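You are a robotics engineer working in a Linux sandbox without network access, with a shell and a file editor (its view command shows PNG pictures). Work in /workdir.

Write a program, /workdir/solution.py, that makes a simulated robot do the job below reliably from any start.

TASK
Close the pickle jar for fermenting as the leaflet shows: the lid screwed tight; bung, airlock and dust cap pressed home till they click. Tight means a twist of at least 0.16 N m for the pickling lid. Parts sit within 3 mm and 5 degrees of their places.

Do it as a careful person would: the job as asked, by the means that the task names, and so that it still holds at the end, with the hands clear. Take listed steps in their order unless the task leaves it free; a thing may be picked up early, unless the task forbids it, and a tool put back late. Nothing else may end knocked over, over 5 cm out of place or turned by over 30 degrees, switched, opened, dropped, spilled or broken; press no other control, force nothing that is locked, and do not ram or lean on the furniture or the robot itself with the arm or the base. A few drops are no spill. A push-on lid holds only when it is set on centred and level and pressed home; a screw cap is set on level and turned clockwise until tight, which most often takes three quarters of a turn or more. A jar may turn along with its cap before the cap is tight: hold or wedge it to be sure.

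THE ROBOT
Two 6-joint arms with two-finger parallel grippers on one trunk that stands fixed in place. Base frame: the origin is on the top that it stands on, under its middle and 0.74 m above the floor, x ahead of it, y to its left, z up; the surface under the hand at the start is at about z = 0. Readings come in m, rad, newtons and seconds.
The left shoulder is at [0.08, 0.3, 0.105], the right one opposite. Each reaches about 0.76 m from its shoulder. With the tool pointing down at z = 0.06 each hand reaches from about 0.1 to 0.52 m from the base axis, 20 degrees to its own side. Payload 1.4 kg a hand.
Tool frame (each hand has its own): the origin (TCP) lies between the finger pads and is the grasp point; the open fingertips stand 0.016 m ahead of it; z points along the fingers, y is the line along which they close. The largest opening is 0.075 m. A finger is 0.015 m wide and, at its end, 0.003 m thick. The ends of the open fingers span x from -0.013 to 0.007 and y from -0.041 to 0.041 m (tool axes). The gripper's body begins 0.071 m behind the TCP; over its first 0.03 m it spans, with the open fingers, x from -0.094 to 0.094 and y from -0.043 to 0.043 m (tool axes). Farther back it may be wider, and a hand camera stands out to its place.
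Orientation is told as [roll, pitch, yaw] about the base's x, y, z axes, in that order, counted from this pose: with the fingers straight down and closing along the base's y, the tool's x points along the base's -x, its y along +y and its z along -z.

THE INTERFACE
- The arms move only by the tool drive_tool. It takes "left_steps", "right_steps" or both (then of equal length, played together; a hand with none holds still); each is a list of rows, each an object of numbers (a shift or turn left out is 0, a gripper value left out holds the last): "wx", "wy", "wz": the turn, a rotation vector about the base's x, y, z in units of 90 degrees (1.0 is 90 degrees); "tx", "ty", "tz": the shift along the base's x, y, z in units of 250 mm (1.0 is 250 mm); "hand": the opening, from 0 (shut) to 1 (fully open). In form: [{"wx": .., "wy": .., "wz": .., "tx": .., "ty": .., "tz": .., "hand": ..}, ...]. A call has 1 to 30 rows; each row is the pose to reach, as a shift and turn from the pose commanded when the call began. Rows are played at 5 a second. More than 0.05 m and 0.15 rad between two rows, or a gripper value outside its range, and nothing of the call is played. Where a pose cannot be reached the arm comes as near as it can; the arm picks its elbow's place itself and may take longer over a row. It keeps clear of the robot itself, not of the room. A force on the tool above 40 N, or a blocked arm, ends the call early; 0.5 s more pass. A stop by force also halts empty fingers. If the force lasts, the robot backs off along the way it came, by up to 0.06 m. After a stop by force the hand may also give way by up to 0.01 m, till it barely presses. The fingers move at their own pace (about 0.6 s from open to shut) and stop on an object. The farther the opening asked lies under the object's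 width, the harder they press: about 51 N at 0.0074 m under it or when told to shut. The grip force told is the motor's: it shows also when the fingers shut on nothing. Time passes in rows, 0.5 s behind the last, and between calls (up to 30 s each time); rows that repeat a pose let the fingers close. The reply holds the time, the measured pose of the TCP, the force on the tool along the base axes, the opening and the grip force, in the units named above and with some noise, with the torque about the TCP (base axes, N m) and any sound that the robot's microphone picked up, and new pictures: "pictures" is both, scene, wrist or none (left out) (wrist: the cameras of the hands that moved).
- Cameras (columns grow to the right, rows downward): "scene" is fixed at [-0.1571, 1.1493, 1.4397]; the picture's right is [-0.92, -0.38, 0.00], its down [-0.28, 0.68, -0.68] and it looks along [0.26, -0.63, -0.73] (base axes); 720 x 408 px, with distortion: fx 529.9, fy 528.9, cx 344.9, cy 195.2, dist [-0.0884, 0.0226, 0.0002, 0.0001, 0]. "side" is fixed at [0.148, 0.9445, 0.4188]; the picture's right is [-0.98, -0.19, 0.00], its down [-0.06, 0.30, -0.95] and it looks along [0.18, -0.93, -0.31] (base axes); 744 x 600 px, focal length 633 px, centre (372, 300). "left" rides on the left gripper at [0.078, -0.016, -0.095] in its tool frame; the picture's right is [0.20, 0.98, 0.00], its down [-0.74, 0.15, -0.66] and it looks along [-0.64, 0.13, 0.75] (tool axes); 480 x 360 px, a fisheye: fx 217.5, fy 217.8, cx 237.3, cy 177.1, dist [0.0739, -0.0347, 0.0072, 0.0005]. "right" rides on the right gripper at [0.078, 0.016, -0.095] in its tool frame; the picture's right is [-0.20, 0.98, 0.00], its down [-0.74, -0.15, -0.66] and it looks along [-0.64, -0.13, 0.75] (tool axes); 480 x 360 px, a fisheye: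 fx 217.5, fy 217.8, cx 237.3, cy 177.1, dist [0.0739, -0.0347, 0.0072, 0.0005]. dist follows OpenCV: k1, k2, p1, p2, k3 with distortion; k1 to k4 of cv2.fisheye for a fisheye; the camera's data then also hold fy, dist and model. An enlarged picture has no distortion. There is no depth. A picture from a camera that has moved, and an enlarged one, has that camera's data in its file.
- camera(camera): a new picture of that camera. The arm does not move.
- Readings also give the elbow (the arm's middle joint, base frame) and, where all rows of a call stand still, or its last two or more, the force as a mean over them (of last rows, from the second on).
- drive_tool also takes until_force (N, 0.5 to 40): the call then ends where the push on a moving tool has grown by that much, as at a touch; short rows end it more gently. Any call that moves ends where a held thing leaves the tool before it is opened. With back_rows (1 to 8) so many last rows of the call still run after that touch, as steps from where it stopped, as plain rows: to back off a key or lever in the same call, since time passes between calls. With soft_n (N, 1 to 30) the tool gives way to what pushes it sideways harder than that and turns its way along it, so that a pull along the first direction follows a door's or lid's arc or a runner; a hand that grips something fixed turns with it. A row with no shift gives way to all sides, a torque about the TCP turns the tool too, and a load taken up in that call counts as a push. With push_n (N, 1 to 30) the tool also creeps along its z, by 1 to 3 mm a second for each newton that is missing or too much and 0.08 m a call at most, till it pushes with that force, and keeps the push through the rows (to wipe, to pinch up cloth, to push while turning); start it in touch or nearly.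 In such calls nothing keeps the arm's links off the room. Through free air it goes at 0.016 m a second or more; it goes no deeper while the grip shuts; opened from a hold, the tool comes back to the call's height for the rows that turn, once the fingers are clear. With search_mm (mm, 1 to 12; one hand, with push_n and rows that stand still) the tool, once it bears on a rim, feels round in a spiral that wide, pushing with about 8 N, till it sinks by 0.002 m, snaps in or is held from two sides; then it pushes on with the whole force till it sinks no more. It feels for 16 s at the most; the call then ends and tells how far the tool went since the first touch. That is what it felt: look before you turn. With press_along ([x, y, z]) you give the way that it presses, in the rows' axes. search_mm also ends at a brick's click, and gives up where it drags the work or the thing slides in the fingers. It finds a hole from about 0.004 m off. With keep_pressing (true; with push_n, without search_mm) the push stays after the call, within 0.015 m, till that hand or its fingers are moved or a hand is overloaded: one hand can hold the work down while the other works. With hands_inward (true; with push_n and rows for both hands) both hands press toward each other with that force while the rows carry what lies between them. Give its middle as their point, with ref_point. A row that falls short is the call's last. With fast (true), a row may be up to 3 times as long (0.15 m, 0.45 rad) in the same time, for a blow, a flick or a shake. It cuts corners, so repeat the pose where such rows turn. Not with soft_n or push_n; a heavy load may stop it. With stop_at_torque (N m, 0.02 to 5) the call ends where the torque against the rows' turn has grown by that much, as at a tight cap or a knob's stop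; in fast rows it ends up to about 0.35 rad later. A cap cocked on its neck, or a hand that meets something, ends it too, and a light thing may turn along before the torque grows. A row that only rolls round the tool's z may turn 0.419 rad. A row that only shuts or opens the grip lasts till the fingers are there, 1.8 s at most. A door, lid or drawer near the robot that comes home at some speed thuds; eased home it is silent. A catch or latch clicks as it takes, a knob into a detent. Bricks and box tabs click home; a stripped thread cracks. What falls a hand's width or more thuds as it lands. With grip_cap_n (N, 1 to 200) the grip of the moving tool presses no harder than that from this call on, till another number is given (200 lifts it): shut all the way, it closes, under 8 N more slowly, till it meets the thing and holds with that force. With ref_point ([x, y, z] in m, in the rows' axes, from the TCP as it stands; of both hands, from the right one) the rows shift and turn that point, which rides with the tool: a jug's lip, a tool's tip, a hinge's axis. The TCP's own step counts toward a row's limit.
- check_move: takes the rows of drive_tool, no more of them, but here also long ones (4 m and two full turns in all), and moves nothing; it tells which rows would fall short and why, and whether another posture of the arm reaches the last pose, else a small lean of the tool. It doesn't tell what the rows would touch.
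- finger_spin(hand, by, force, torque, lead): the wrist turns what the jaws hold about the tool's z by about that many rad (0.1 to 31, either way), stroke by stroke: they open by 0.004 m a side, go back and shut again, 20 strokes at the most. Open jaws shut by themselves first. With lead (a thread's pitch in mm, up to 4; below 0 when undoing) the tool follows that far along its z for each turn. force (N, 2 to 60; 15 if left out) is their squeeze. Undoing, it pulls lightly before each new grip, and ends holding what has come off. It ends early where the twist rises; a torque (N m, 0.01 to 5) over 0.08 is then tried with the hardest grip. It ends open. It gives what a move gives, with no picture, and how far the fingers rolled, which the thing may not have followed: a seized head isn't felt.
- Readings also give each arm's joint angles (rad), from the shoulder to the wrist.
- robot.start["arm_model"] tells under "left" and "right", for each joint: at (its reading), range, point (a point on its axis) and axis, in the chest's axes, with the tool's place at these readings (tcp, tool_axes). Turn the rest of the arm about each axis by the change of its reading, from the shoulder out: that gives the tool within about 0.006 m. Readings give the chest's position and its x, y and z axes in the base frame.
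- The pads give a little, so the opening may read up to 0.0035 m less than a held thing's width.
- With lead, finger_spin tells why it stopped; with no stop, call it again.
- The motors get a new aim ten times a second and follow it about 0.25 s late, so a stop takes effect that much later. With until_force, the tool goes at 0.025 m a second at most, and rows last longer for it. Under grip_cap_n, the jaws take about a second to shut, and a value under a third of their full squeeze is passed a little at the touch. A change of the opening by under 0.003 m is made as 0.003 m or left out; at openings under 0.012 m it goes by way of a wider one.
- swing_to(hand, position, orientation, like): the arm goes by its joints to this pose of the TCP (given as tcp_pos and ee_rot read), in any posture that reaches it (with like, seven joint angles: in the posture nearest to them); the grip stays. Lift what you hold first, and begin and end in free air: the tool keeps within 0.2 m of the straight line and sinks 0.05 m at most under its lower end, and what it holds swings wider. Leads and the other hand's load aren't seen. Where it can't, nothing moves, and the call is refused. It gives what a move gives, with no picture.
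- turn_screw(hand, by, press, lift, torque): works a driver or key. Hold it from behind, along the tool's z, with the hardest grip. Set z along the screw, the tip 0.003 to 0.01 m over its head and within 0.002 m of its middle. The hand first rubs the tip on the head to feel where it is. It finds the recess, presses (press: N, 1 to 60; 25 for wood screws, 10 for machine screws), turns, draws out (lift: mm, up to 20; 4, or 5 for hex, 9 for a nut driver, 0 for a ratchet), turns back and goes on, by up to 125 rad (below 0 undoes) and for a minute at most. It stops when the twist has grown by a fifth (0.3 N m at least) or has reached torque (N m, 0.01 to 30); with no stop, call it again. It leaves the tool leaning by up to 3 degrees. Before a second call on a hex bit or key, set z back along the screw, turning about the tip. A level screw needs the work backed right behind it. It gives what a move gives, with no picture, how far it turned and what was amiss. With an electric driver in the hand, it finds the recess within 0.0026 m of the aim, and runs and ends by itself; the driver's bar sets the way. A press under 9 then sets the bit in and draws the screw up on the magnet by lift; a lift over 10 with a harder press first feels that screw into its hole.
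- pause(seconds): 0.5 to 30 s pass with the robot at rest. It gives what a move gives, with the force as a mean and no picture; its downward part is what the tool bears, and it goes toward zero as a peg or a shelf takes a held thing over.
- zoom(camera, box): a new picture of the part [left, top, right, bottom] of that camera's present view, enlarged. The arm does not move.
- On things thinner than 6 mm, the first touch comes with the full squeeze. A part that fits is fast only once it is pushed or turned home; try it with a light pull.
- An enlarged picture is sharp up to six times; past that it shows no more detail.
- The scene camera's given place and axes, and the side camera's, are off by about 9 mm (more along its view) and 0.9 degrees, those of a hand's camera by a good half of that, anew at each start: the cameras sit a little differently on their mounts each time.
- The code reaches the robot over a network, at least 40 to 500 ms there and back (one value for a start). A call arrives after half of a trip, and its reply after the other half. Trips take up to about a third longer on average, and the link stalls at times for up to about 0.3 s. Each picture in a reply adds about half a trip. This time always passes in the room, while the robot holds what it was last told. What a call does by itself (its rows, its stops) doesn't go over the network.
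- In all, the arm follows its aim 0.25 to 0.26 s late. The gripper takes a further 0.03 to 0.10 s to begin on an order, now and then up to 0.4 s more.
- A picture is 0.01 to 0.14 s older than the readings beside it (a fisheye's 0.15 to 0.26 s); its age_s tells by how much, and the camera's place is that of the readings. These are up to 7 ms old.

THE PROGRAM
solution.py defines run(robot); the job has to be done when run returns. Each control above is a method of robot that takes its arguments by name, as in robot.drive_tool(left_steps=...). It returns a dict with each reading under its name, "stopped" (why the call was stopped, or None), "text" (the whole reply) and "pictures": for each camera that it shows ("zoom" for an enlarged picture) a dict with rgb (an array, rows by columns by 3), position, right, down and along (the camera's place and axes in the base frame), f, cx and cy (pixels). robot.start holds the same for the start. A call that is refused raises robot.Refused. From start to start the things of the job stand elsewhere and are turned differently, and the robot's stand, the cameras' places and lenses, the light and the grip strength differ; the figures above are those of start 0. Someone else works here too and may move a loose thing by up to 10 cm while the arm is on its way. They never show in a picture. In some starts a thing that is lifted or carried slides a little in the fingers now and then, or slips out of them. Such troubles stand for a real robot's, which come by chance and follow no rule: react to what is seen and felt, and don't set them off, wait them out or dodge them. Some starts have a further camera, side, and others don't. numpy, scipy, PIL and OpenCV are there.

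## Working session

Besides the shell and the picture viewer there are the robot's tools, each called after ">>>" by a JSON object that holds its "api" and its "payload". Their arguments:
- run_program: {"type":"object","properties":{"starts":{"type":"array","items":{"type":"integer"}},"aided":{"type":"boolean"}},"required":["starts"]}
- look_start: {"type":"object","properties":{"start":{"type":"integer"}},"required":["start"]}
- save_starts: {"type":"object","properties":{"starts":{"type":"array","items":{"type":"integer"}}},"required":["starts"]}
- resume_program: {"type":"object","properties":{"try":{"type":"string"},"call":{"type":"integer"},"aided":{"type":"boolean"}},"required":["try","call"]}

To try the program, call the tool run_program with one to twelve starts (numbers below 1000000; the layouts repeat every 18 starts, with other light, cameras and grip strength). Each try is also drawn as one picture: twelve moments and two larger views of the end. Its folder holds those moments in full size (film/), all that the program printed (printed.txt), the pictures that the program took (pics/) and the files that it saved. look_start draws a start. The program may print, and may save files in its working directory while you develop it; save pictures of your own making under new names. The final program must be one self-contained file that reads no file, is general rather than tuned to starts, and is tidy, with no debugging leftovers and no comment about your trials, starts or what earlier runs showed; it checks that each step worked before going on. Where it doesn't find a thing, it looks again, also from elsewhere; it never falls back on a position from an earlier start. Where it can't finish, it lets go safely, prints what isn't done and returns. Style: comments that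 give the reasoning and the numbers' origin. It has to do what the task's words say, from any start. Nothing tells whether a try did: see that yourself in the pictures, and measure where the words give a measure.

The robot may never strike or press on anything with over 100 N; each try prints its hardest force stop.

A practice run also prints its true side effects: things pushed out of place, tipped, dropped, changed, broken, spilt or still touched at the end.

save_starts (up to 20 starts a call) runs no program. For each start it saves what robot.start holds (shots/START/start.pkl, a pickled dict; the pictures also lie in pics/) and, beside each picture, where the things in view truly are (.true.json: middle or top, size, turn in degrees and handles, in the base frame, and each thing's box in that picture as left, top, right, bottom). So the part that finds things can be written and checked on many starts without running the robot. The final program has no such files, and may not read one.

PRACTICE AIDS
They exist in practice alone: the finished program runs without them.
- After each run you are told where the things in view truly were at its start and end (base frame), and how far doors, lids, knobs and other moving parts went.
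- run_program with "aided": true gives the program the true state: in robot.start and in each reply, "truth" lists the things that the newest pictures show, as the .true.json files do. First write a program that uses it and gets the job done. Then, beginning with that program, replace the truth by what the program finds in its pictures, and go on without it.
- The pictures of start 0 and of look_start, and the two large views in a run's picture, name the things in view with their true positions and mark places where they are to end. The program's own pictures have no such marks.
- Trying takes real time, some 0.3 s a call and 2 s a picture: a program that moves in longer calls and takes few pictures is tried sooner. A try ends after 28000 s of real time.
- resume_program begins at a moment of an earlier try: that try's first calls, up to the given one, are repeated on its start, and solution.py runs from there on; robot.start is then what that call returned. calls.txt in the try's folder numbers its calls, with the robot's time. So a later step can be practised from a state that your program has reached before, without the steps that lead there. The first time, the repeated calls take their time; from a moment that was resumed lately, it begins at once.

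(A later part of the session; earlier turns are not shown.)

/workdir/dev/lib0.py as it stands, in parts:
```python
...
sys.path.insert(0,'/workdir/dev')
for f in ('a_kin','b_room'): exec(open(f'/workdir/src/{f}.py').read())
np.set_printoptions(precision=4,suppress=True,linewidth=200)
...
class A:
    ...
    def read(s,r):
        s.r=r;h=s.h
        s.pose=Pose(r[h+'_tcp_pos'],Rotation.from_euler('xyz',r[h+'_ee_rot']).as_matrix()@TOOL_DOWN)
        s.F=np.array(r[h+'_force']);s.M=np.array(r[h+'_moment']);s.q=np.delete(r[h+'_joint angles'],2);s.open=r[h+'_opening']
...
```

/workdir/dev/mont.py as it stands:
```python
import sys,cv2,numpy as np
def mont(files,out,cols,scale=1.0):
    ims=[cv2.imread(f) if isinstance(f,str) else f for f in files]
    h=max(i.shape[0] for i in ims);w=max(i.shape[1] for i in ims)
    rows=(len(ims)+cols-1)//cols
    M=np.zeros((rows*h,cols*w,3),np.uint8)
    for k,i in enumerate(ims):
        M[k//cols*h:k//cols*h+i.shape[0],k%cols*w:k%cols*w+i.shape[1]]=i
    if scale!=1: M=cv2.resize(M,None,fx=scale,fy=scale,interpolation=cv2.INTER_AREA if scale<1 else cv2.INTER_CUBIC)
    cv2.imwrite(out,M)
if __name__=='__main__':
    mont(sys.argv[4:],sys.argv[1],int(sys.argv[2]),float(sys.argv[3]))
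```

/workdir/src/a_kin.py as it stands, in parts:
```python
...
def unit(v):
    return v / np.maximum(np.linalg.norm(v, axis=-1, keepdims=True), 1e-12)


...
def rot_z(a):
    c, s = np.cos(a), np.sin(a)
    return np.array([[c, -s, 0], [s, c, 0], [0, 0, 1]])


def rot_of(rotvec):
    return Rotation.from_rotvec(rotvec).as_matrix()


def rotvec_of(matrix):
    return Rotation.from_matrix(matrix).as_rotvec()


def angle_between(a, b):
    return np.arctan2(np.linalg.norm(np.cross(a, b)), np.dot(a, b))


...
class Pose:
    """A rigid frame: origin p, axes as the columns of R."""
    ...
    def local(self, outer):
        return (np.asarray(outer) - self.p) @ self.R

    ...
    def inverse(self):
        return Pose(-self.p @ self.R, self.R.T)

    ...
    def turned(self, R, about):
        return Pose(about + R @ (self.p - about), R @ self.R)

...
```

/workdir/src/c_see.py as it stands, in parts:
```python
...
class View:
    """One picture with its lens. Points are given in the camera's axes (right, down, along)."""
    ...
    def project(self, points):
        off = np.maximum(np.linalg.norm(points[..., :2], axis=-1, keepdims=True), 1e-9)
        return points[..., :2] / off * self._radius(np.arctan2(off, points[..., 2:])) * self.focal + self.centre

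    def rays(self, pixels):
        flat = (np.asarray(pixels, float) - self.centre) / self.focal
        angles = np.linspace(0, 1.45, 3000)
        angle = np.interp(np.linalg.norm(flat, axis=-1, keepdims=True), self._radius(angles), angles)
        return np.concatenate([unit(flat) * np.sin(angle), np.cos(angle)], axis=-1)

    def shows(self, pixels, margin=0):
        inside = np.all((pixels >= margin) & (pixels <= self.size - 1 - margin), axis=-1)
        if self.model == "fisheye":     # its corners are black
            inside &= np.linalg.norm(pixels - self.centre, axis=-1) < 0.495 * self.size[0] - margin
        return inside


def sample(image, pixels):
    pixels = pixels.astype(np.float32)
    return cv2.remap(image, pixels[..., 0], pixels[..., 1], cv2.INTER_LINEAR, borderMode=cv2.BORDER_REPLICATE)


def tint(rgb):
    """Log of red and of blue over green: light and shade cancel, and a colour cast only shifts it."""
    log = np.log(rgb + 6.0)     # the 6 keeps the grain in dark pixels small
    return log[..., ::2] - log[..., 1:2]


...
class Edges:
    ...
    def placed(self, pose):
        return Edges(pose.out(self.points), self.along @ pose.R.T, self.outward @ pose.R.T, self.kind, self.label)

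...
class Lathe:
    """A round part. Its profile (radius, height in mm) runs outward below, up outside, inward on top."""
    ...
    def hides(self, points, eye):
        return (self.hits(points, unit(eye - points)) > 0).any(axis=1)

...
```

View /workdir/dev/m1.png

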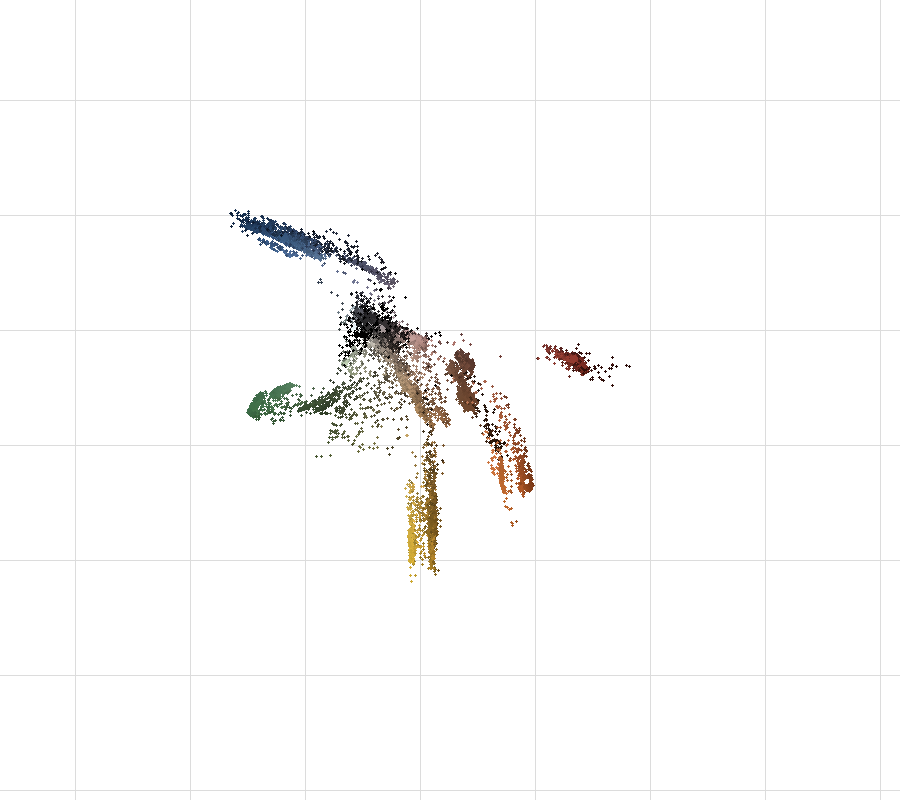

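```bash
cd /workdir; cat > src/d_fit.py <<'E'
# Profiles measured on enlarged pictures of the parts, in the leaflet's order.
PARTS = {name: Lathe(name, profile) for name, profile in {
    "disc": [(0, 1), (36, 1), (36, 4), (7, 4), (7, 37), (5.5, 40), (0, 40)],
    "weight": [(7.6, 0), (20, 0), (20, 28), (8.8, 28), (7.6, 26.8)],
    "lid": [(43.5, 0), (47.3, 0), (47.3, 14.5), (45.8, 16), (23.6, 16), (23.6, 40.5), (22.3, 42), (14.8, 42),
            (13.6, 40.8), (13.6, 13), (43.5, 13)],
    "ring": [(24.5, 0), (28.5, 0), (28.5, 12), (24.5, 12)],
    "bung": [(5, 0), (10.8, 0), (12.8, 5), (12.8, 14), (16.5, 14), (16.5, 25), (15.5, 26), (6.5, 26), (5, 24.5)],
    "airlock": [(0, 0), (3.3, 0), (4.5, 4), (4.5, 20), (17.5, 20), (17.5, 76), (15.1, 76), (15.1, 23), (0, 23)],
    "bell": [(10, 0), (12, 0), (12, 32), (11, 33), (0, 33), (0, 31), (10, 31)],
    "cap": [(18, 0), (22, 0), (22, 12), (21, 13), (0, 13), (0, 10), (18, 10)],
}.items()}

# Colours as tints less the table's: a line from the lit to the shaded face, the distance from that
# line at which the likeness has fallen to a half, and the range of brightness (the table's is 1).
COLOURS = {
    "disc": ((-0.20, 0.00), (-0.12, -0.02), 0.05, (0.85, 9)),
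    "weight": ((0.16, -0.12), (0.24, -0.40), 0.08, (0.1, 0.85)),
    "lid": ((-0.80, 0.50), (-0.24, 0.28), 0.15, (0.1, 9)),
    "ring": ((0.02, -1.10), (0.02, -0.70), 0.16, (0.25, 9)),
    "bung": ((0.55, -0.10), (0.85, -0.17), 0.2, (0.1, 9)),
    "airlock": ((-0.32, 0.10), (-0.15, 0.05), 0.05, (0.55, 1.35)),
    "bell": ((0.35, -0.55), (0.50, -0.72), 0.14, (0.3, 9)),
    "cap": ((-0.80, -0.35), (-0.36, -0.28), 0.15, (0.15, 9)),
    "wood": ((0.02, -0.30), (0.10, -0.50), 0.08, (0.3, 9)),
    "pickles": ((-0.25, -0.25), (-0.32, -0.75), 0.14, (0.2, 9)),
    "table": ((-0.01, 0.00), (0.02, 0.00), 0.07, (0.4, 9)),
}


def likeness(rgb, name, table):
    """From 0 to 1: how much each pixel looks like `name`, given the table's colour in this camera."""
    start, end, spread, (dark, bright) = COLOURS[name]
    run = np.subtract(end, start)
    off = tint(rgb) - tint(table) - start
    off = off - np.clip(off @ run / (run @ run), 0, 1)[..., None] * run
    level = rgb.mean(axis=-1) / table.mean()
    lit = np.clip(np.minimum(level - dark, bright - level) / 0.15 + 0.5, 0, 1)
    return (lit / (1 + ((off ** 2).sum(axis=-1) / spread ** 2) ** 2)).astype(np.float32)


# --------------------------------------------------------------------------------------
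# Fitting a model to a picture
# --------------------------------------------------------------------------------------

def drawn(view, model, pose, screens=()):
    """The model's edges that show in the picture, with their pixels and outward normals there.

    `screens` are (model, pose) of other things that may stand in front; all poses are in camera axes.
    """
    eye = np.zeros(3)
    edges = model.edges(pose.local(eye)).placed(pose)
    for thing, place in screens:
        edges = edges[~thing.hides(place.local(edges.points), place.local(eye))]
    edges = edges[view.shows(view.project(edges.points), 4) & (edges.points[:, 2] > 0.02)]
    pixels = view.project(edges.points)
    normals = unit(view.project(edges.points + 0.1 * MM * edges.along) - pixels)[:, ::-1] * [1, -1]
    outward = view.project(edges.points + 0.1 * MM * edges.outward) - pixels
    normals[(normals * outward).sum(axis=1) < 0] *= -1
    return edges, pixels, normals


def edge_offsets(view, edges, pixels, normals, reach):
    """How far out along its normal each edge lies in the picture (pixels), and how clear it is (0 to 1)."""
    pad = 8
    steps = np.arange(-2 * np.ceil(reach) - pad, 2 * np.ceil(reach) + pad + 1) / 2      # half pixels
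    line = pixels[:, None] + normals[:, None] * steps[:, None]
    across = normals[:, None, ::-1] * [1, -1]
    colour = sum(sample(view.smooth, line + shift * across) for shift in (-2, -1, 0, 1, 2)) / 5

    def shifted(values, by):
        return values[:, pad + by:values.shape[1] - pad + by]

    contrast = np.linalg.norm(shifted(colour, 2) - shifted(colour, -2), axis=2)
    thin = edges.kind == LINE
    blue = ndimage.uniform_filter1d(colour[thin, :, 2], 3, axis=1)
    contrast[thin] = np.maximum(2 * shifted(blue, 0) - shifted(blue, 8) - shifted(blue, -8), 0)
    worth = np.ones_like(contrast)
    worth[thin] = np.clip((shifted(blue, 0) - np.maximum(shifted(blue, 8), shifted(blue, -8))) / 4, 0, 1)
    for name in set(edges.label[edges.kind == RIM]):
        # An outline has the part's colour on its inner side only.
        rim = (edges.kind == RIM) & (edges.label == name)
        like = likeness(colour[rim], name, view.table)
        inner = np.maximum(shifted(like, -4), shifted(like, -8))
        worth[rim] = 0.15 + 0.85 * np.clip(inner - shifted(like, 5), 0, 1)
    offsets = steps[pad:-pad]
    score = contrast / (contrast + 15) * worth * np.exp(-0.5 * (offsets / reach) ** 2)
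    peak = (contrast[:, 1:-1] >= contrast[:, :-2]) & (contrast[:, 1:-1] > contrast[:, 2:])
    best = 1 + np.argmax(score[:, 1:-1] * peak, axis=1)
    rows = np.arange(len(pixels))
    left, top, right = (contrast[rows, best + k] for k in (-1, 0, 1))
    fine = 0.25 * np.clip((right - left) / np.maximum(2 * top - left - right, 1e-6), -1, 1)
    return offsets[best] + fine, np.clip((top - 3) / 10, 0, 1) * peak[rows, best - 1]   # grain makes up to 3


class Fit:
    """A model's pose in camera axes, and the share of its edges that the picture bears out."""

    def __init__(self, pose, support, count=0, information=None):
        self.pose, self.support, self.count, self.information = pose, support, count, information


def fit_edges(view, model, guess, screens=(), reach=12, shift=10 * MM, tilt=4 * DEG, spin=1e-4, start=None):
    """Gauss-Newton on the edge offsets. `shift`, `tilt` and `spin` tell how far off the guess may be."""
    pose = start or guess
    for width in [*np.geomspace(max(reach, 2.5), 2.5, 5), 2.0, 2.0]:
        edges, pixels, normals = drawn(view, model, pose, screens)
        if len(pixels) < 15:
            return Fit(guess, 0.0)
        offsets, clear = edge_offsets(view, edges, pixels, normals, width)
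        middle = pose.out(model.middle)
        slope = np.stack([((view.project(edges.points + 1e-5 * e) - pixels) * normals).sum(axis=1) / 1e-5
                          for e in np.eye(3)], axis=1)
        jacobian = np.c_[slope, np.cross(edges.points - middle, slope) @ pose.R]
        # While the search is wide, many matches are wrong: the tilt is then held more firmly.
        firm = tilt if width < 6 else min(tilt, 1.5 * DEG)
        prior = np.diag(1 / np.array([shift, shift, shift, firm, firm, spin]) ** 2)
        strayed = np.r_[middle - guess.out(model.middle), rotvec_of(guess.R.T @ pose.R)]
        step, noise = np.zeros(6), max(0.4, width / 6)
        for tolerance in (width, width / 2, width / 3, width / 4, width / 4):
            weight = clear / (1 + ((offsets - jacobian @ step) / max(tolerance, 0.8)) ** 2) ** 2
            # Neighbouring samples err alike, so all together count as 30 at the most.
            weight = weight / noise ** 2 * min(1, 30 / max(weight.sum(), 1))
            information = jacobian.T @ (weight[:, None] * jacobian)
            step = np.linalg.solve(information + prior, jacobian.T @ (weight * offsets) - prior @ strayed)
        pose = pose.turned(rot_of(pose.R @ step[3:]), middle).shifted(step[:3])
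    agrees = (np.abs(offsets - jacobian @ step) < 1.0) * clear
    return Fit(pose, agrees.mean(), len(pixels), information)


def silhouette(view, part, pose, scale):
    """The part's area in the picture, as a mask `scale` times the picture's size."""
    mask = np.zeros(np.ceil(view.size[::-1] * scale).astype(int), np.uint8)
    turn = np.linspace(0, 2 * np.pi, 25)
    ring = np.c_[np.cos(turn), np.sin(turn), 0 * turn]
    mesh = view.project(pose.out(part.profile[:, None, :1] * ring + part.profile[:, None, 1:] * UP))
    mesh = np.round(np.clip((mesh + 0.5) * scale - 0.5, -4000, 4000) * 16).astype(np.int32)
    for a, b in zip(mesh, np.roll(mesh, 1, axis=0)):
        for quad in np.stack([a[:-1], a[1:], b[1:], b[:-1]], axis=1):
            cv2.fillConvexPoly(mask, quad, 1, shift=4)
    return mask


def slide(view, model, guess, screens=(), within=15 * MM, depths=(0.9, 0.95, 1.0, 1.05, 1.1)):
    """Slides the outline across the picture and in depth, to where it best parts its colour from the rest."""
    middle = guess.out(model.middle)
    centre = view.project(middle)
    per_metre = np.linalg.norm(view.project(middle + [MM, 0, 0]) - centre) / MM
    stride = max(1.0, within * per_metre / 24)
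    grid = np.arange(-24, 25) * stride
    shifts = np.stack(np.meshgrid(grid, grid), axis=-1).reshape(-1, 1, 2)
    shifts = shifts[np.linalg.norm(shifts[:, 0], axis=1) <= within * per_metre]
    maps, best = {}, (-np.inf, guess)
    for depth in depths:
        pose = guess.shifted(middle * (depth - 1))
        edges, pixels, normals = drawn(view, model, pose, screens)
        score, count = np.zeros(len(shifts)), 10
        for name in set(edges.label[edges.kind == RIM]):
            if name not in maps:
                maps[name] = cv2.GaussianBlur(likeness(view.smooth, name, view.table), (0, 0), 0.7 * stride)
            rim = (edges.kind == RIM) & (edges.label == name)
            at, gap = pixels[rim] + shifts, 1.5 * stride * normals[rim]
            score += (sample(maps[name], at - gap) - sample(maps[name], at + gap)).sum(axis=1)
            count += rim.sum()
        if score.max() / count > best[0]:
            there = view.rays(centre + shifts[np.argmax(score), 0]) * np.linalg.norm(middle) * depth
            best = (score.max() / count, guess.shifted(there - middle))
    return best
E
cat >> dev/lib0.py <<'E'
for f in ('c_see','d_fit'): exec(open(f'/workdir/src/{f}.py').read())
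from mont import mont
def table_of(v):
    t=tint(v.smooth[::3,::3]).reshape(-1,2);c=v.smooth[::3,::3].reshape(-1,3)
    m=(np.linalg.norm(t-[.21,-.06],axis=1)<.09)&(c.mean(1)>80)
    return np.percentile(c[m],60,axis=0) if m.sum()>300 else np.array([180,146,138.])
def overlay(v,items,up=1,text=''):
    im=cv2.resize(v.rgb[:,:,::-1].astype('u1'),None,fx=up,fy=up,interpolation=cv2.INTER_CUBIC)
    for model,pose,screens in items:
        e,px,n=drawn(v,model,pose,screens)
        if len(px)==0: continue
        off,cl=edge_offsets(v,e,px,n,2.0)
        for p,o,c in zip(px,off,cl):
            cv2.circle(im,tuple(int(x) for x in np.round(((p+.5)*up-.5)*16)),14,(0,255,0) if abs(o)<1 and c>.3 else (0,0,255),-1,cv2.LINE_AA,4)
    cv2.putText(im,text,(3,16),0,.55,(0,0,0),3);cv2.putText(im,text,(3,16),0,.55,(255,255,255),1)
    return im
E
cat > dev/f1.py <<'E'
exec(open('dev/lib0.py').read())
import glob
np.set_printoptions(precision=1)
ims=[];res={}
for n in PARTS:
    for f in sorted(glob.glob(f'runs/005_*/{n}?_zoom.pkl')):
        d=pickle.load(open(f,'rb'));v=View(d['pic']);v.table=table_of(v);m=PARTS[n]
        W=Pose([*d['T'][n]['centre'][:2],0],np.eye(3));g=v.told.inverse()@W
        t=time.time();sc,p=slide(v,m,g,within=.025);t1=time.time();F=fit_edges(v,m,p,tilt=6*DEG);res[f]=(F.pose.p,F.pose.R)
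        w=v.told@F.pose
        C=np.linalg.inv(F.information[:5,:5]+1e-3*np.eye(5));sd=np.sqrt(np.diag(C))
        print(n,f[14:15],d['h'][0],f'{sc:.2f} {F.support:.2f} {F.count} {t1-t:.2f}s {time.time()-t1:.2f}s','err',(w.p-W.p)*1e3,'axis in tool-yaw frame',(rot_z(-np.arctan2(-d['R'][0,1],d['R'][1,1]))@w.axis)[:2]/DEG,'sd',sd[:3]*1e3,sd[3:]/DEG)
        if 'start4' in f or n=='bell' and 'start0' in f: ims.append(overlay(v,[(m,F.pose,())]))
mont(ims,'dev/m1.png',4,.9);pickle.dump(res,open('dev/res1.pkl','wb'))
E
python3 dev/f1.py
```

```text
disc 0 l 0.72 0.90 173 0.04s 0.02s err [-9.6 -2.4  0.5] axis in tool-yaw frame [-0.1  0.5] sd [0.  0.1 0.1] [0.1 0.1]
disc 4 l 0.70 0.90 171 0.04s 0.02s err [ 4.1  4.1 11.6] axis in tool-yaw frame [-2.7 -1.6] sd [0.  0.1 0.1] [0.1 0.2]
disc 4 l 0.78 0.89 167 0.04s 0.02s err [ 1.9  2.  11. ] axis in tool-yaw frame [-2.7 -1.6] sd [0.  0.1 0.2] [0.1 0.2]
disc 9 l 0.77 0.89 171 0.04s 0.02s err [5.5 2.7 1.4] axis in tool-yaw frame [-0.7 -2.8] sd [0.  0.1 0.1] [0.1 0.2]
disc 9 l 0.71 0.86 168 0.04s 0.02s err [4.2 0.6 1.3] axis in tool-yaw frame [-0.7 -2.8] sd [0.  0.1 0.2] [0.1 0.2]
weight 0 l 0.64 0.74 234 0.04s 0.02s err [-9.  -9.1  3.2] axis in tool-yaw frame [-1.  -0.6] sd [0.  0.1 0.1] [0.1 0.1]
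weight 0 l 0.53 0.68 229 0.05s 0.02s err [-8.9 -8.6  1.1] axis in tool-yaw frame [-0.9 -0.2] sd [0.  0.1 0.1] [0.1 0.1]
weight 4 r 0.70 0.69 234 0.04s 0.02s err [-7.1 14.8 16.1] axis in tool-yaw frame [-5.2  2.3] sd [0.  0.1 0.2] [0.1 0.1]
weight 4 r 0.50 0.66 227 0.05s 0.02s err [-9.5 13.5 14.2] axis in tool-yaw frame [-4.9  1.6] sd [0.  0.  0.1] [0.2 0.2]
weight 9 r 0.59 0.77 234 0.05s 0.02s err [ 9.4 -0.6 11.9] axis in tool-yaw frame [-2.3  1.2] sd [0.  0.1 0.1] [0.1 0.1]
weight 9 r 0.39 0.75 226 0.05s 0.02s err [ 9.   0.3 10.1] axis in tool-yaw frame [-2.4  0.5] sd [0.  0.  0.1] [0.1 0.1]
lid 0 r 0.58 0.53 349 0.04s 0.03s err [-13.8   9.9   5.4] axis in tool-yaw frame [-2.8 -2.1] sd [0.  0.1 0.1] [0.1 0.1]
lid 0 r 0.63 0.44 314 0.05s 0.03s err [-13.1   8.4   5.6] axis in tool-yaw frame [-1.  -1.8] sd [0.  0.1 0.1] [0.2 0.1]
lid 4 l 0.67 0.55 347 0.05s 0.03s err [ 7.7 -1.6 10.4] axis in tool-yaw frame [-3.8 -1.5] sd [0.  0.1 0.1] [0.1 0.1]
lid 4 l 0.56 0.53 307 0.05s 0.03s err [ 6.7 -1.7 12.3] axis in tool-yaw frame [-2.1 -0.8] sd [0.1 0.1 0.1] [0.1 0.2]
lid 9 r 0.64 0.61 387 0.04s 0.03s err [10.1  3.8  4.1] axis in tool-yaw frame [-0.8  0.1] sd [0.  0.1 0.1] [0.1 0.1]
lid 9 r 0.62 0.59 359 0.04s 0.03s err [8.4 4.8 4.3] axis in tool-yaw frame [-1.3  0.9] sd [0.  0.1 0.1] [0.1 0.1]
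ring 0 l 0.63 0.61 248 0.06s 0.02s err [-9.5 -4.8  1.1] axis in tool-yaw frame [-0.   0.5] sd [0.  0.1 0.1] [0.1 0.1]
ring 0 l 0.66 0.60 246 0.05s 0.02s err [-9.7 -5.1  0.6] axis in tool-yaw frame [0.1 0.4] sd [0.  0.1 0.1] [0.1 0.1]
ring 4 l 0.74 0.48 246 0.05s 0.02s err [-3.3  7.8 14.7] axis in tool-yaw frame [ 1.8 -1.5] sd [0.  0.1 0.2] [0.1 0.1]
ring 4 l 0.75 0.56 245 0.05s 0.02s err [-4.2  6.3 12. ] axis in tool-yaw frame [-2.7 -2.2] sd [0.  0.  0.1] [0.1 0.1]
ring 9 l 0.76 0.59 248 0.05s 0.02s err [ 5.8 -0.9  3.2] axis in tool-yaw frame [-0.9 -3. ] sd [0.  0.1 0.2] [0.1 0.1]
ring 9 l 0.74 0.55 246 0.05s 0.02s err [ 3.8 -2.   2.5] axis in tool-yaw frame [-0.8 -2.9] sd [0.  0.1 0.2] [0.1 0.1]
bung 0 r 0.85 0.82 309 0.05s 0.03s err [-2.   8.3  0.5] axis in tool-yaw frame [-1.1 -1. ] sd [0.  0.1 0.2] [0.2 0.1]
bung 0 r 0.84 0.87 292 0.05s 0.03s err [-2.6  6.9  0.3] axis in tool-yaw frame [-1.1 -1. ] sd [0.  0.1 0.2] [0.1 0.1]
bung 4 l 0.85 0.86 304 0.05s 0.03s err [ 3.7 -7.  13.1] axis in tool-yaw frame [-2.7 -1. ] sd [0.  0.1 0.2] [0.2 0.2]
bung 4 l 0.85 0.89 289 0.05s 0.03s err [ 1.3 -6.4 12.6] axis in tool-yaw frame [-2.7 -0.9] sd [0.  0.  0.2] [0.1 0.1]
bung 9 r 0.86 0.84 306 0.05s 0.03s err [ 3.5 -9.8 -1.9] axis in tool-yaw frame [0.3 1.5] sd [0.  0.1 0.2] [0.2 0.1]
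bung 9 r 0.87 0.86 291 0.05s 0.03s err [  2.9 -10.3  -2. ] axis in tool-yaw frame [0.2 1.5] sd [0.  0.1 0.2] [0.1 0.1]
airlock 0 r 0.70 0.93 132 0.04s 0.02s err [7.6 5.  0.6] axis in tool-yaw frame [-1.9 -1.5] sd [0.  0.1 0.2] [0.1 0.1]
airlock 0 r 0.66 0.90 132 0.04s 0.02s err [5.9 5.1 0.5] axis in tool-yaw frame [-1.6 -1.5] sd [0.  0.1 0.2] [0.1 0.1]
airlock 4 r 0.70 0.53 132 0.04s 0.02s err [  0.8 -15.    4.8] axis in tool-yaw frame [-0.9  2.1] sd [0.  0.1 0.2] [0.1 0.1]
airlock 4 r 0.67 0.60 134 0.04s 0.02s err [ -1.  -13.1   7. ] axis in tool-yaw frame [-1.6  2.8] sd [0.  0.1 0.2] [0.1 0.1]
airlock 9 r 0.71 0.96 133 0.04s 0.02s err [11.4 -2.7  0.2] axis in tool-yaw frame [-1.1  0.8] sd [0.  0.1 0.2] [0.1 0.1]
airlock 9 r 0.69 0.91 136 0.04s 0.02s err [11.3 -2.5  0.8] axis in tool-yaw frame [-1.1  0.8] sd [0.1 0.1 0.2] [0.1 0.1]
bell 0 r 0.63 0.78 204 0.04s 0.02s err [ 1.7 13.4  0. ] axis in tool-yaw frame [-0.2 -2.7] sd [0.  0.1 0.2] [0.1 0.1]
bell 0 r 0.61 0.82 190 0.04s 0.02s err [ 0.6 12.  -0.1] axis in tool-yaw frame [-0.1 -2.5] sd [0.  0.1 0.2] [0.1 0.1]
bell 9 l 0.71 0.84 196 0.05s 0.02s err [ 9.4 -9.8  3. ] axis in tool-yaw frame [-0.9 -3.1] sd [0.  0.1 0.2] [0.1 0.1]
bell 9 l 0.57 0.85 187 0.04s 0.02s err [ 7.2 -9.1  3.3] axis in tool-yaw frame [-0.9 -2.9] sd [0.  0.1 0.2] [0.1 0.1]
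cap 0 r 0.77 0.78 214 0.04s 0.02s err [-2.8  0.8 -0.4] axis in tool-yaw frame [-0.5  0.2] sd [0.  0.1 0.2] [0.2 0.1]
cap 0 r 0.75 0.82 198 0.04s 0.02s err [-3.3  0.7 -0.6] axis in tool-yaw frame [-0.4  0.2] sd [0.  0.1 0.2] [0.1 0.1]
cap 4 r 0.73 0.89 213 0.04s 0.02s err [ 5.5 -2.9  3.3] axis in tool-yaw frame [-2.  -2.1] sd [0.  0.1 0.2] [0.2 0.2]
cap 4 r 0.69 0.87 197 0.04s 0.02s err [ 4.1 -0.9  3.5] axis in tool-yaw frame [-2.1 -2.1] sd [0.  0.1 0.2] [0.1 0.1]
cap 9 l 0.77 0.82 222 0.04s 0.02s err [ 7.1 -8.5  2.1] axis in tool-yaw frame [-0.8 -2.5] sd [0.  0.1 0.2] [0.2 0.2]
cap 9 l 0.72 0.83 202 0.04s 0.02s err [ 5.9 -8.2  2.7] axis in tool-yaw frame [-0.9 -2.4] sd [0.  0.1 0.2] [0.1 0.2]
```

View /workdir/dev/m1.png

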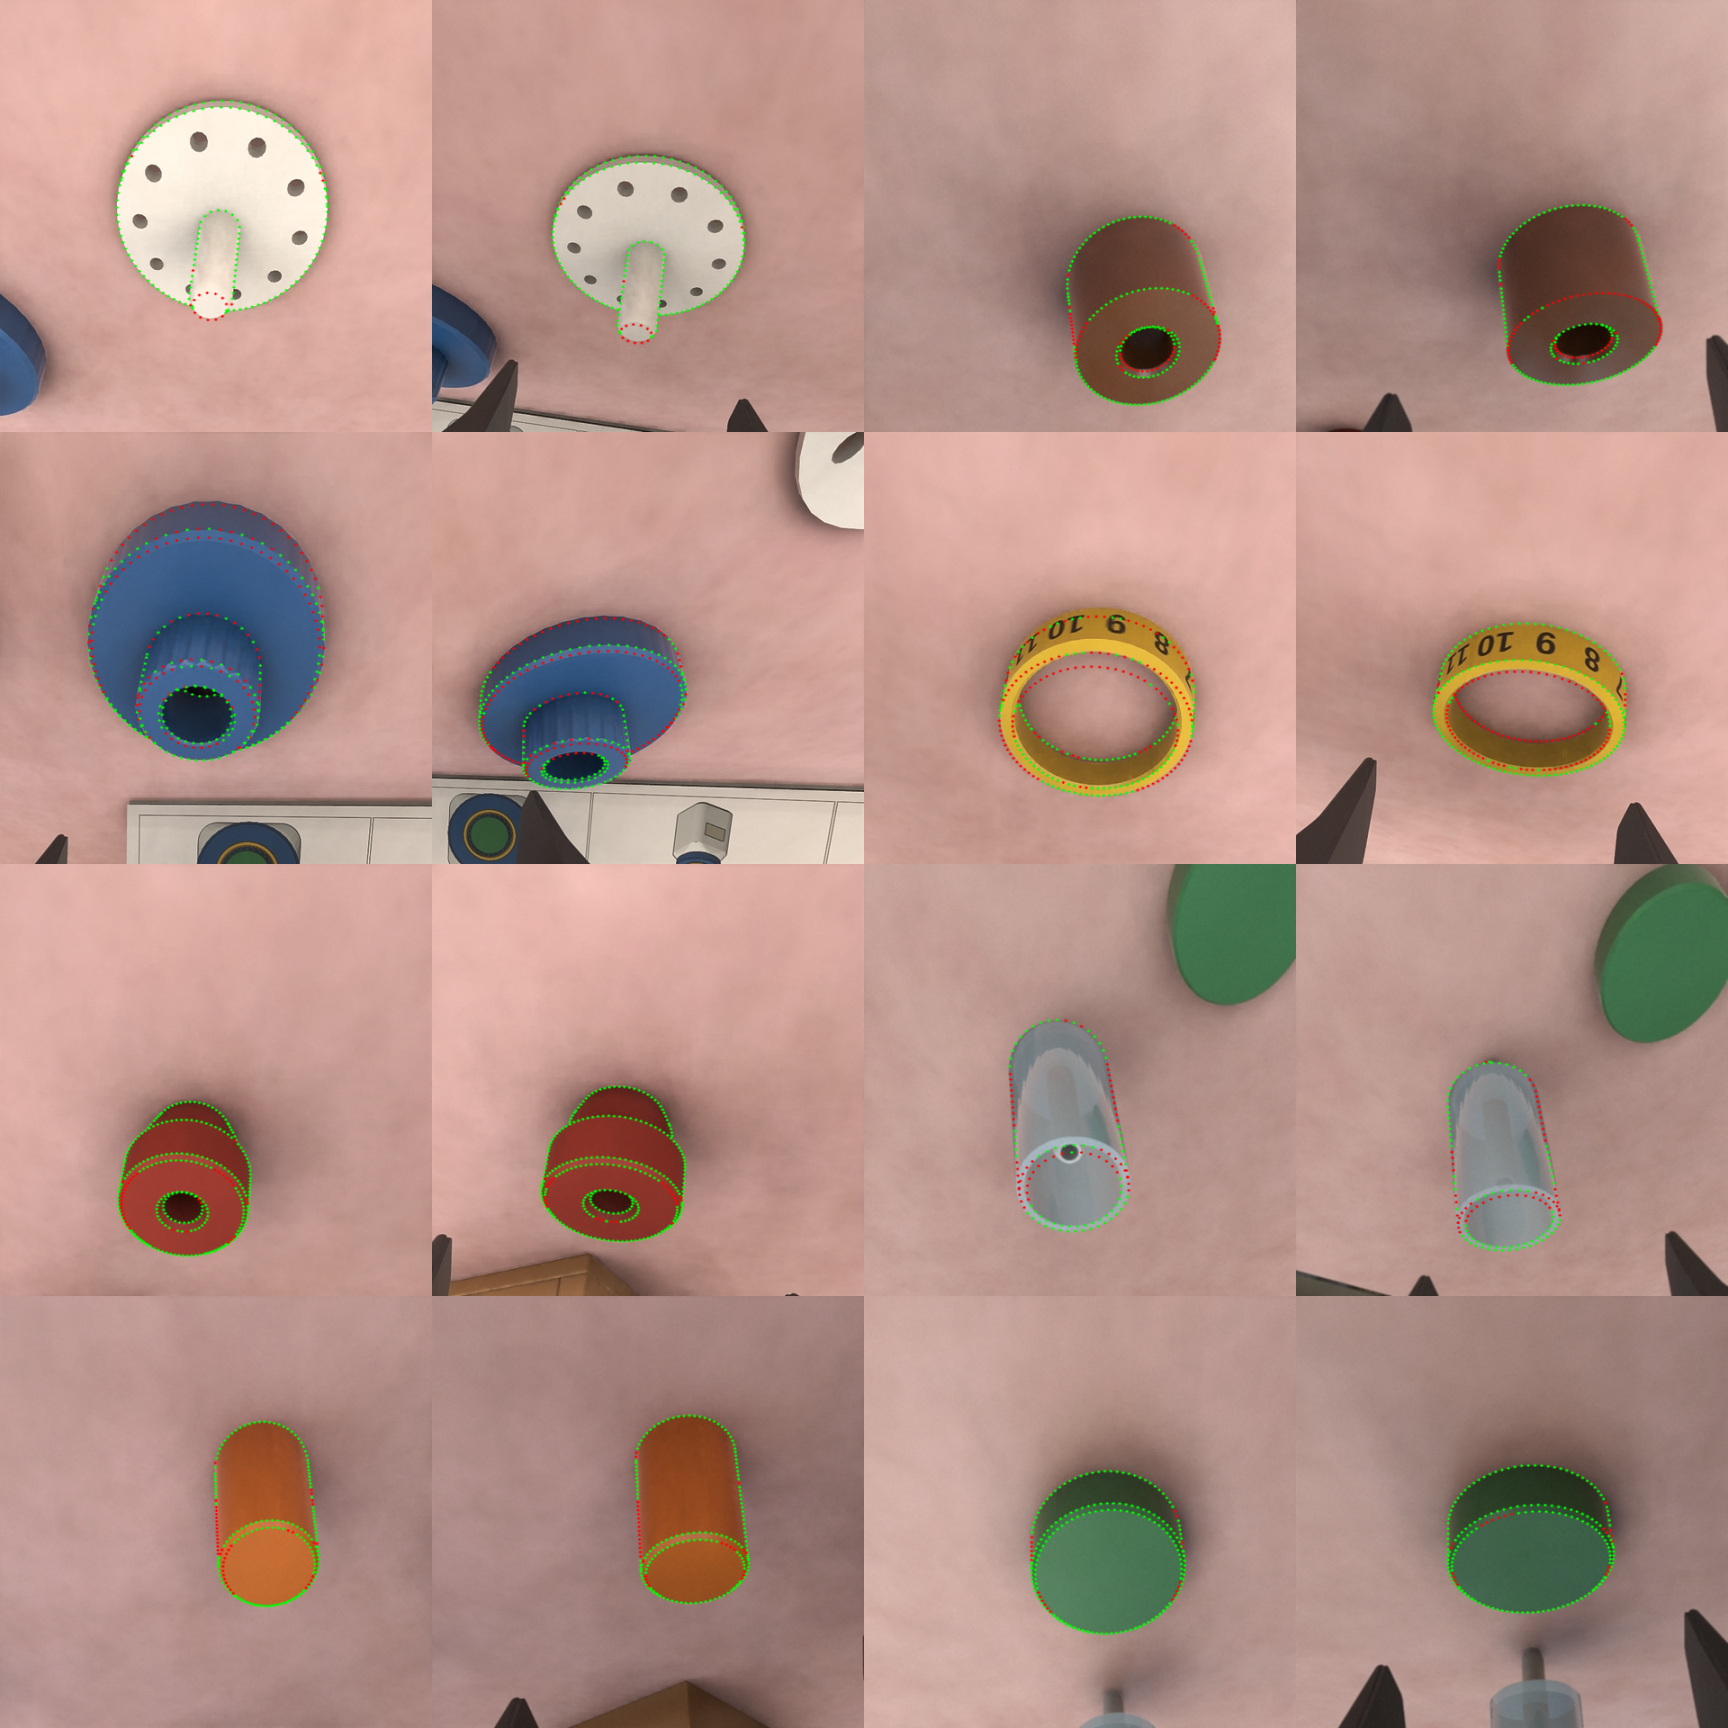

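```bash
cd /workdir; python3 - <<'E'
s=open('src/d_fit.py').read()
s=s.replace('''        offsets, clear = edge_offsets(view, edges, pixels, normals, width)
        middle''','''        offsets, clear = edge_offsets(view, edges, pixels, normals, width)
        if width > 5:       # in a wide search an inner edge is easily taken for its neighbour
            clear = clear * np.where(edges.kind == CREASE, 0.05, 1)
        middle''')
s=s.replace('''        # While the search is wide, many matches are wrong: the tilt is then held more firmly.
        firm = tilt if width < 6 else min(tilt, 1.5 * DEG)
        prior = np.diag(1 / np.array([shift, shift, shift, firm, firm, spin]) ** 2)
''','')
s=s.replace('''    pose = start or guess
''','''    pose = start or guess
    prior = np.diag(1 / np.array([shift, shift, shift, tilt, tilt, spin]) ** 2)
''')
s=s.replace("np.geomspace(max(reach, 2.5), 2.5, 5)","np.geomspace(max(reach, 2.5), 2.5, 7)")
s+='''

def find(view, model, guess, screens=(), within=15 * MM, tilt=5 * DEG):
    """The best of several fits: from the guess, and from where the outline slides to when tilted."""
    middle = guess.out(model.middle)
    starts = [guess]
    level = unit(np.cross(guess.axis, middle))
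    for lean in (0, -0.8 * tilt, 0.8 * tilt):
        leaning = guess.turned(rot_of(level * lean), middle)
        spread = min(within / np.linalg.norm(middle), 0.16)
        starts.append(slide(view, model, leaning, screens, within, 1 + spread * np.linspace(-1, 1, 7))[1])
    fits = [fit_edges(view, model, guess, screens, 10, within, tilt, start=start) for start in starts]
    return max(fits, key=lambda fit: fit.support * fit.count / (fit.count + 30))
'''
open('src/d_fit.py','w').write(s)
E
cat > dev/prof.py <<'E'
exec(open('dev/lib0.py').read())
import glob
np.set_printoptions(precision=2)
PR={
'disc':(lambda a:[(0,a[0]),(36,a[0]),(36,a[1]),(a[2],a[1]),(a[2],a[3]),(a[4],40),(0,40)],[1,4,7,37,5.5]),
'weight':(lambda a:[(a[0],0),(a[1],0),(a[1],28),(a[2],28),(a[0],a[3])],[7.6,20.5,8.8,26.8]),
'lid':(lambda a:[(43.5,0),(a[0],0),(a[0],a[1]),(a[2],a[3]),(a[4],a[3]),(a[4],a[5]),(a[6],42),(a[7],42),(a[8],a[9]),(a[8],13),(43.5,13)],[47.3,15.5,45.8,17,23.6,40.5,22.3,14.8,13.6,40.8]),
'ring':(lambda a:[(a[0],0),(29,0),(29,a[1]),(a[0],a[1])],[25.2,12]),
'bung':(lambda a:[(a[0],0),(a[1],0),(a[2],5),(a[2],a[3]),(a[4],a[3]),(a[4],a[5]),(a[6],26),(a[7],26),(a[0],a[8])],[5,10.8,12.8,14,16.5,25,15.5,6.5,24.5]),
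'airlock':(lambda a:[(0,0),(3.3,0),(4.5,4),(4.5,a[0]),(18,a[0]),(18,76),(a[1],76),(a[1],23),(0,23)],[19,15.5]),
'bell':(lambda a:[(10,0),(12,0),(12,a[0]),(a[1],a[2]),(0,a[2]),(0,31),(10,31)],[32,11,33]),
'cap':(lambda a:[(18,0),(22,0),(22,a[0]),(a[1],a[2]),(0,a[2]),(0,10),(18,10)],[12,21,13])}
def ident(m,P):
    rz=np.c_[np.hypot(P[:,0],P[:,1]),P[:,2]];a=m.profile;d=np.roll(a,-1,0)-a
    t=np.clip(((rz[:,None]-a)*d).sum(2)/(d*d).sum(1),0,1);i=np.linalg.norm(a+t[...,None]*d-rz[:,None],axis=2).argmin(1)
    return i,t[np.arange(len(i)),i],np.arctan2(P[:,1],P[:,0])
for n in sys.argv[1:] or PR:
    fn,a=PR[n];a=np.array(a,float);a0=a.copy();D=[]
    for f in sorted(glob.glob(f'runs/00[5-6]_*/{n}?_zoom.pkl')):
        d=pickle.load(open(f,'rb'));v=View(d['pic']);v.table=table_of(v)
        g=v.told.inverse()@Pose([*d['T'][n]['centre'][:2],0],np.eye(3));D.append([v,find(v,Lathe(n,fn(a)),g,within=.025).pose,f])
    for it in range(4):
        m=Lathe(n,fn(a));O=[];sup=[]
        for x in D:
            F=fit_edges(x[0],m,x[1],reach=4);x[1]=F.pose;sup.append(F.support)
            e,px,nr=drawn(x[0],m,x[1]);off,cl=edge_offsets(x[0],e,px,nr,2.5);O.append((ident(m,x[1].local(e.points)),px+nr*off[:,None],nr,cl))
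        def res(z):
            pr=np.array(fn(z[:len(a)]))*1e-3;dd=np.roll(pr,-1,0)-pr;r=[(z[:len(a)]-a0)*.3]
            for k,(x,((i,t,th),px,nr,cl)) in enumerate(zip(D,O)):
                w=z[len(a)+5*k:][:5];P=x[1]@Pose(w[:3]*1e-3,rot_of([w[3]*DEG,w[4]*DEG,0]));rz=pr[i]+t[:,None]*dd[i]
                r.append(((x[0].project(P.out(np.c_[rz[:,0]*np.cos(th),rz[:,0]*np.sin(th),rz[:,1]]))-px)*nr).sum(1)*cl)
            return np.concatenate(r)
        s=least_squares(res,np.r_[a,np.zeros(5*len(D))],loss='cauchy',f_scale=.7,max_nfev=15);a=s.x[:len(a)]
        for k,x in enumerate(D):
            w=s.x[len(a)+5*k:][:5];x[1]=x[1]@Pose(w[:3]*1e-3,rot_of([w[3]*DEG,w[4]*DEG,0]))
    print(n,a,'sup',np.array(sup),'med',np.median(abs(s.fun)).round(2))
    print('   scale/tilt diffs',[(round(np.linalg.norm(A[1].p-(A[0].told.R.T@B[0].told.R)@B[1].p)/np.linalg.norm(A[0].told.p-B[0].told.p),3).item(),round(angle_between(A[0].told.R@A[1].axis,B[0].told.R@B[1].axis)/DEG,2).item()) for A,B in zip(D,D[1:]) if A[2][:16]==B[2][:16]])
E
python3 dev/prof.py
```

```text
disc [ 2.01  4.98  7.05 37.82  5.66] sup [0.93 0.93 0.94 0.92 0.92] med 0.11
   scale/tilt diffs [(0.986, 0.04), (0.998, 0.02)]
weight [ 7.63 20.75  9.13 26.43] sup [0.88 0.82 0.81 0.72 0.84 0.28] med 0.17
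   scale/tilt diffs [(0.986, 0.11), (0.987, 0.26), (0.736, 15.02)]
lid [46.68 15.96 45.09 18.25 23.81 40.92 22.85 14.35 13.88 41.46] sup [0.69 0.69 0.75 0.82 0.75 0.67] med 0.28
   scale/tilt diffs [(0.996, 0.06), (1.892, 0.13), (1.003, 0.07)]
ring [25.69 12.  ] sup [0.85 0.9  0.88 0.9  0.88 0.91] med 0.17
   scale/tilt diffs [(1.0, 0.22), (0.995, 0.2), (0.996, 0.11)]
bung [ 5.13 10.92 12.74 13.93 16.45 24.89 15.52  6.52 24.44] sup [0.83 0.86 0.87 0.88 0.84 0.86] med 0.1
   scale/tilt diffs [(0.992, 0.03), (0.989, 0.05), (0.995, 0.03)]
airlock [19.99 15.52] sup [0.93 0.94 0.93 0.93 0.96 0.98] med 0.1
   scale/tilt diffs [(1.021, 0.07), (1.035, 0.08), (1.042, 0.15)]
bell [32.8  11.09 33.92] sup [0.84 0.89 0.87 0.92] med 0.2
   scale/tilt diffs [(1.002, 0.25), (1.013, 0.29)]
cap [12.04 21.08 13.21] sup [0.78 0.83 0.9  0.88 0.83 0.84] med 0.1
   scale/tilt diffs [(0.995, 0.07), (1.004, 0.04), (1.014, 0.14)]
```

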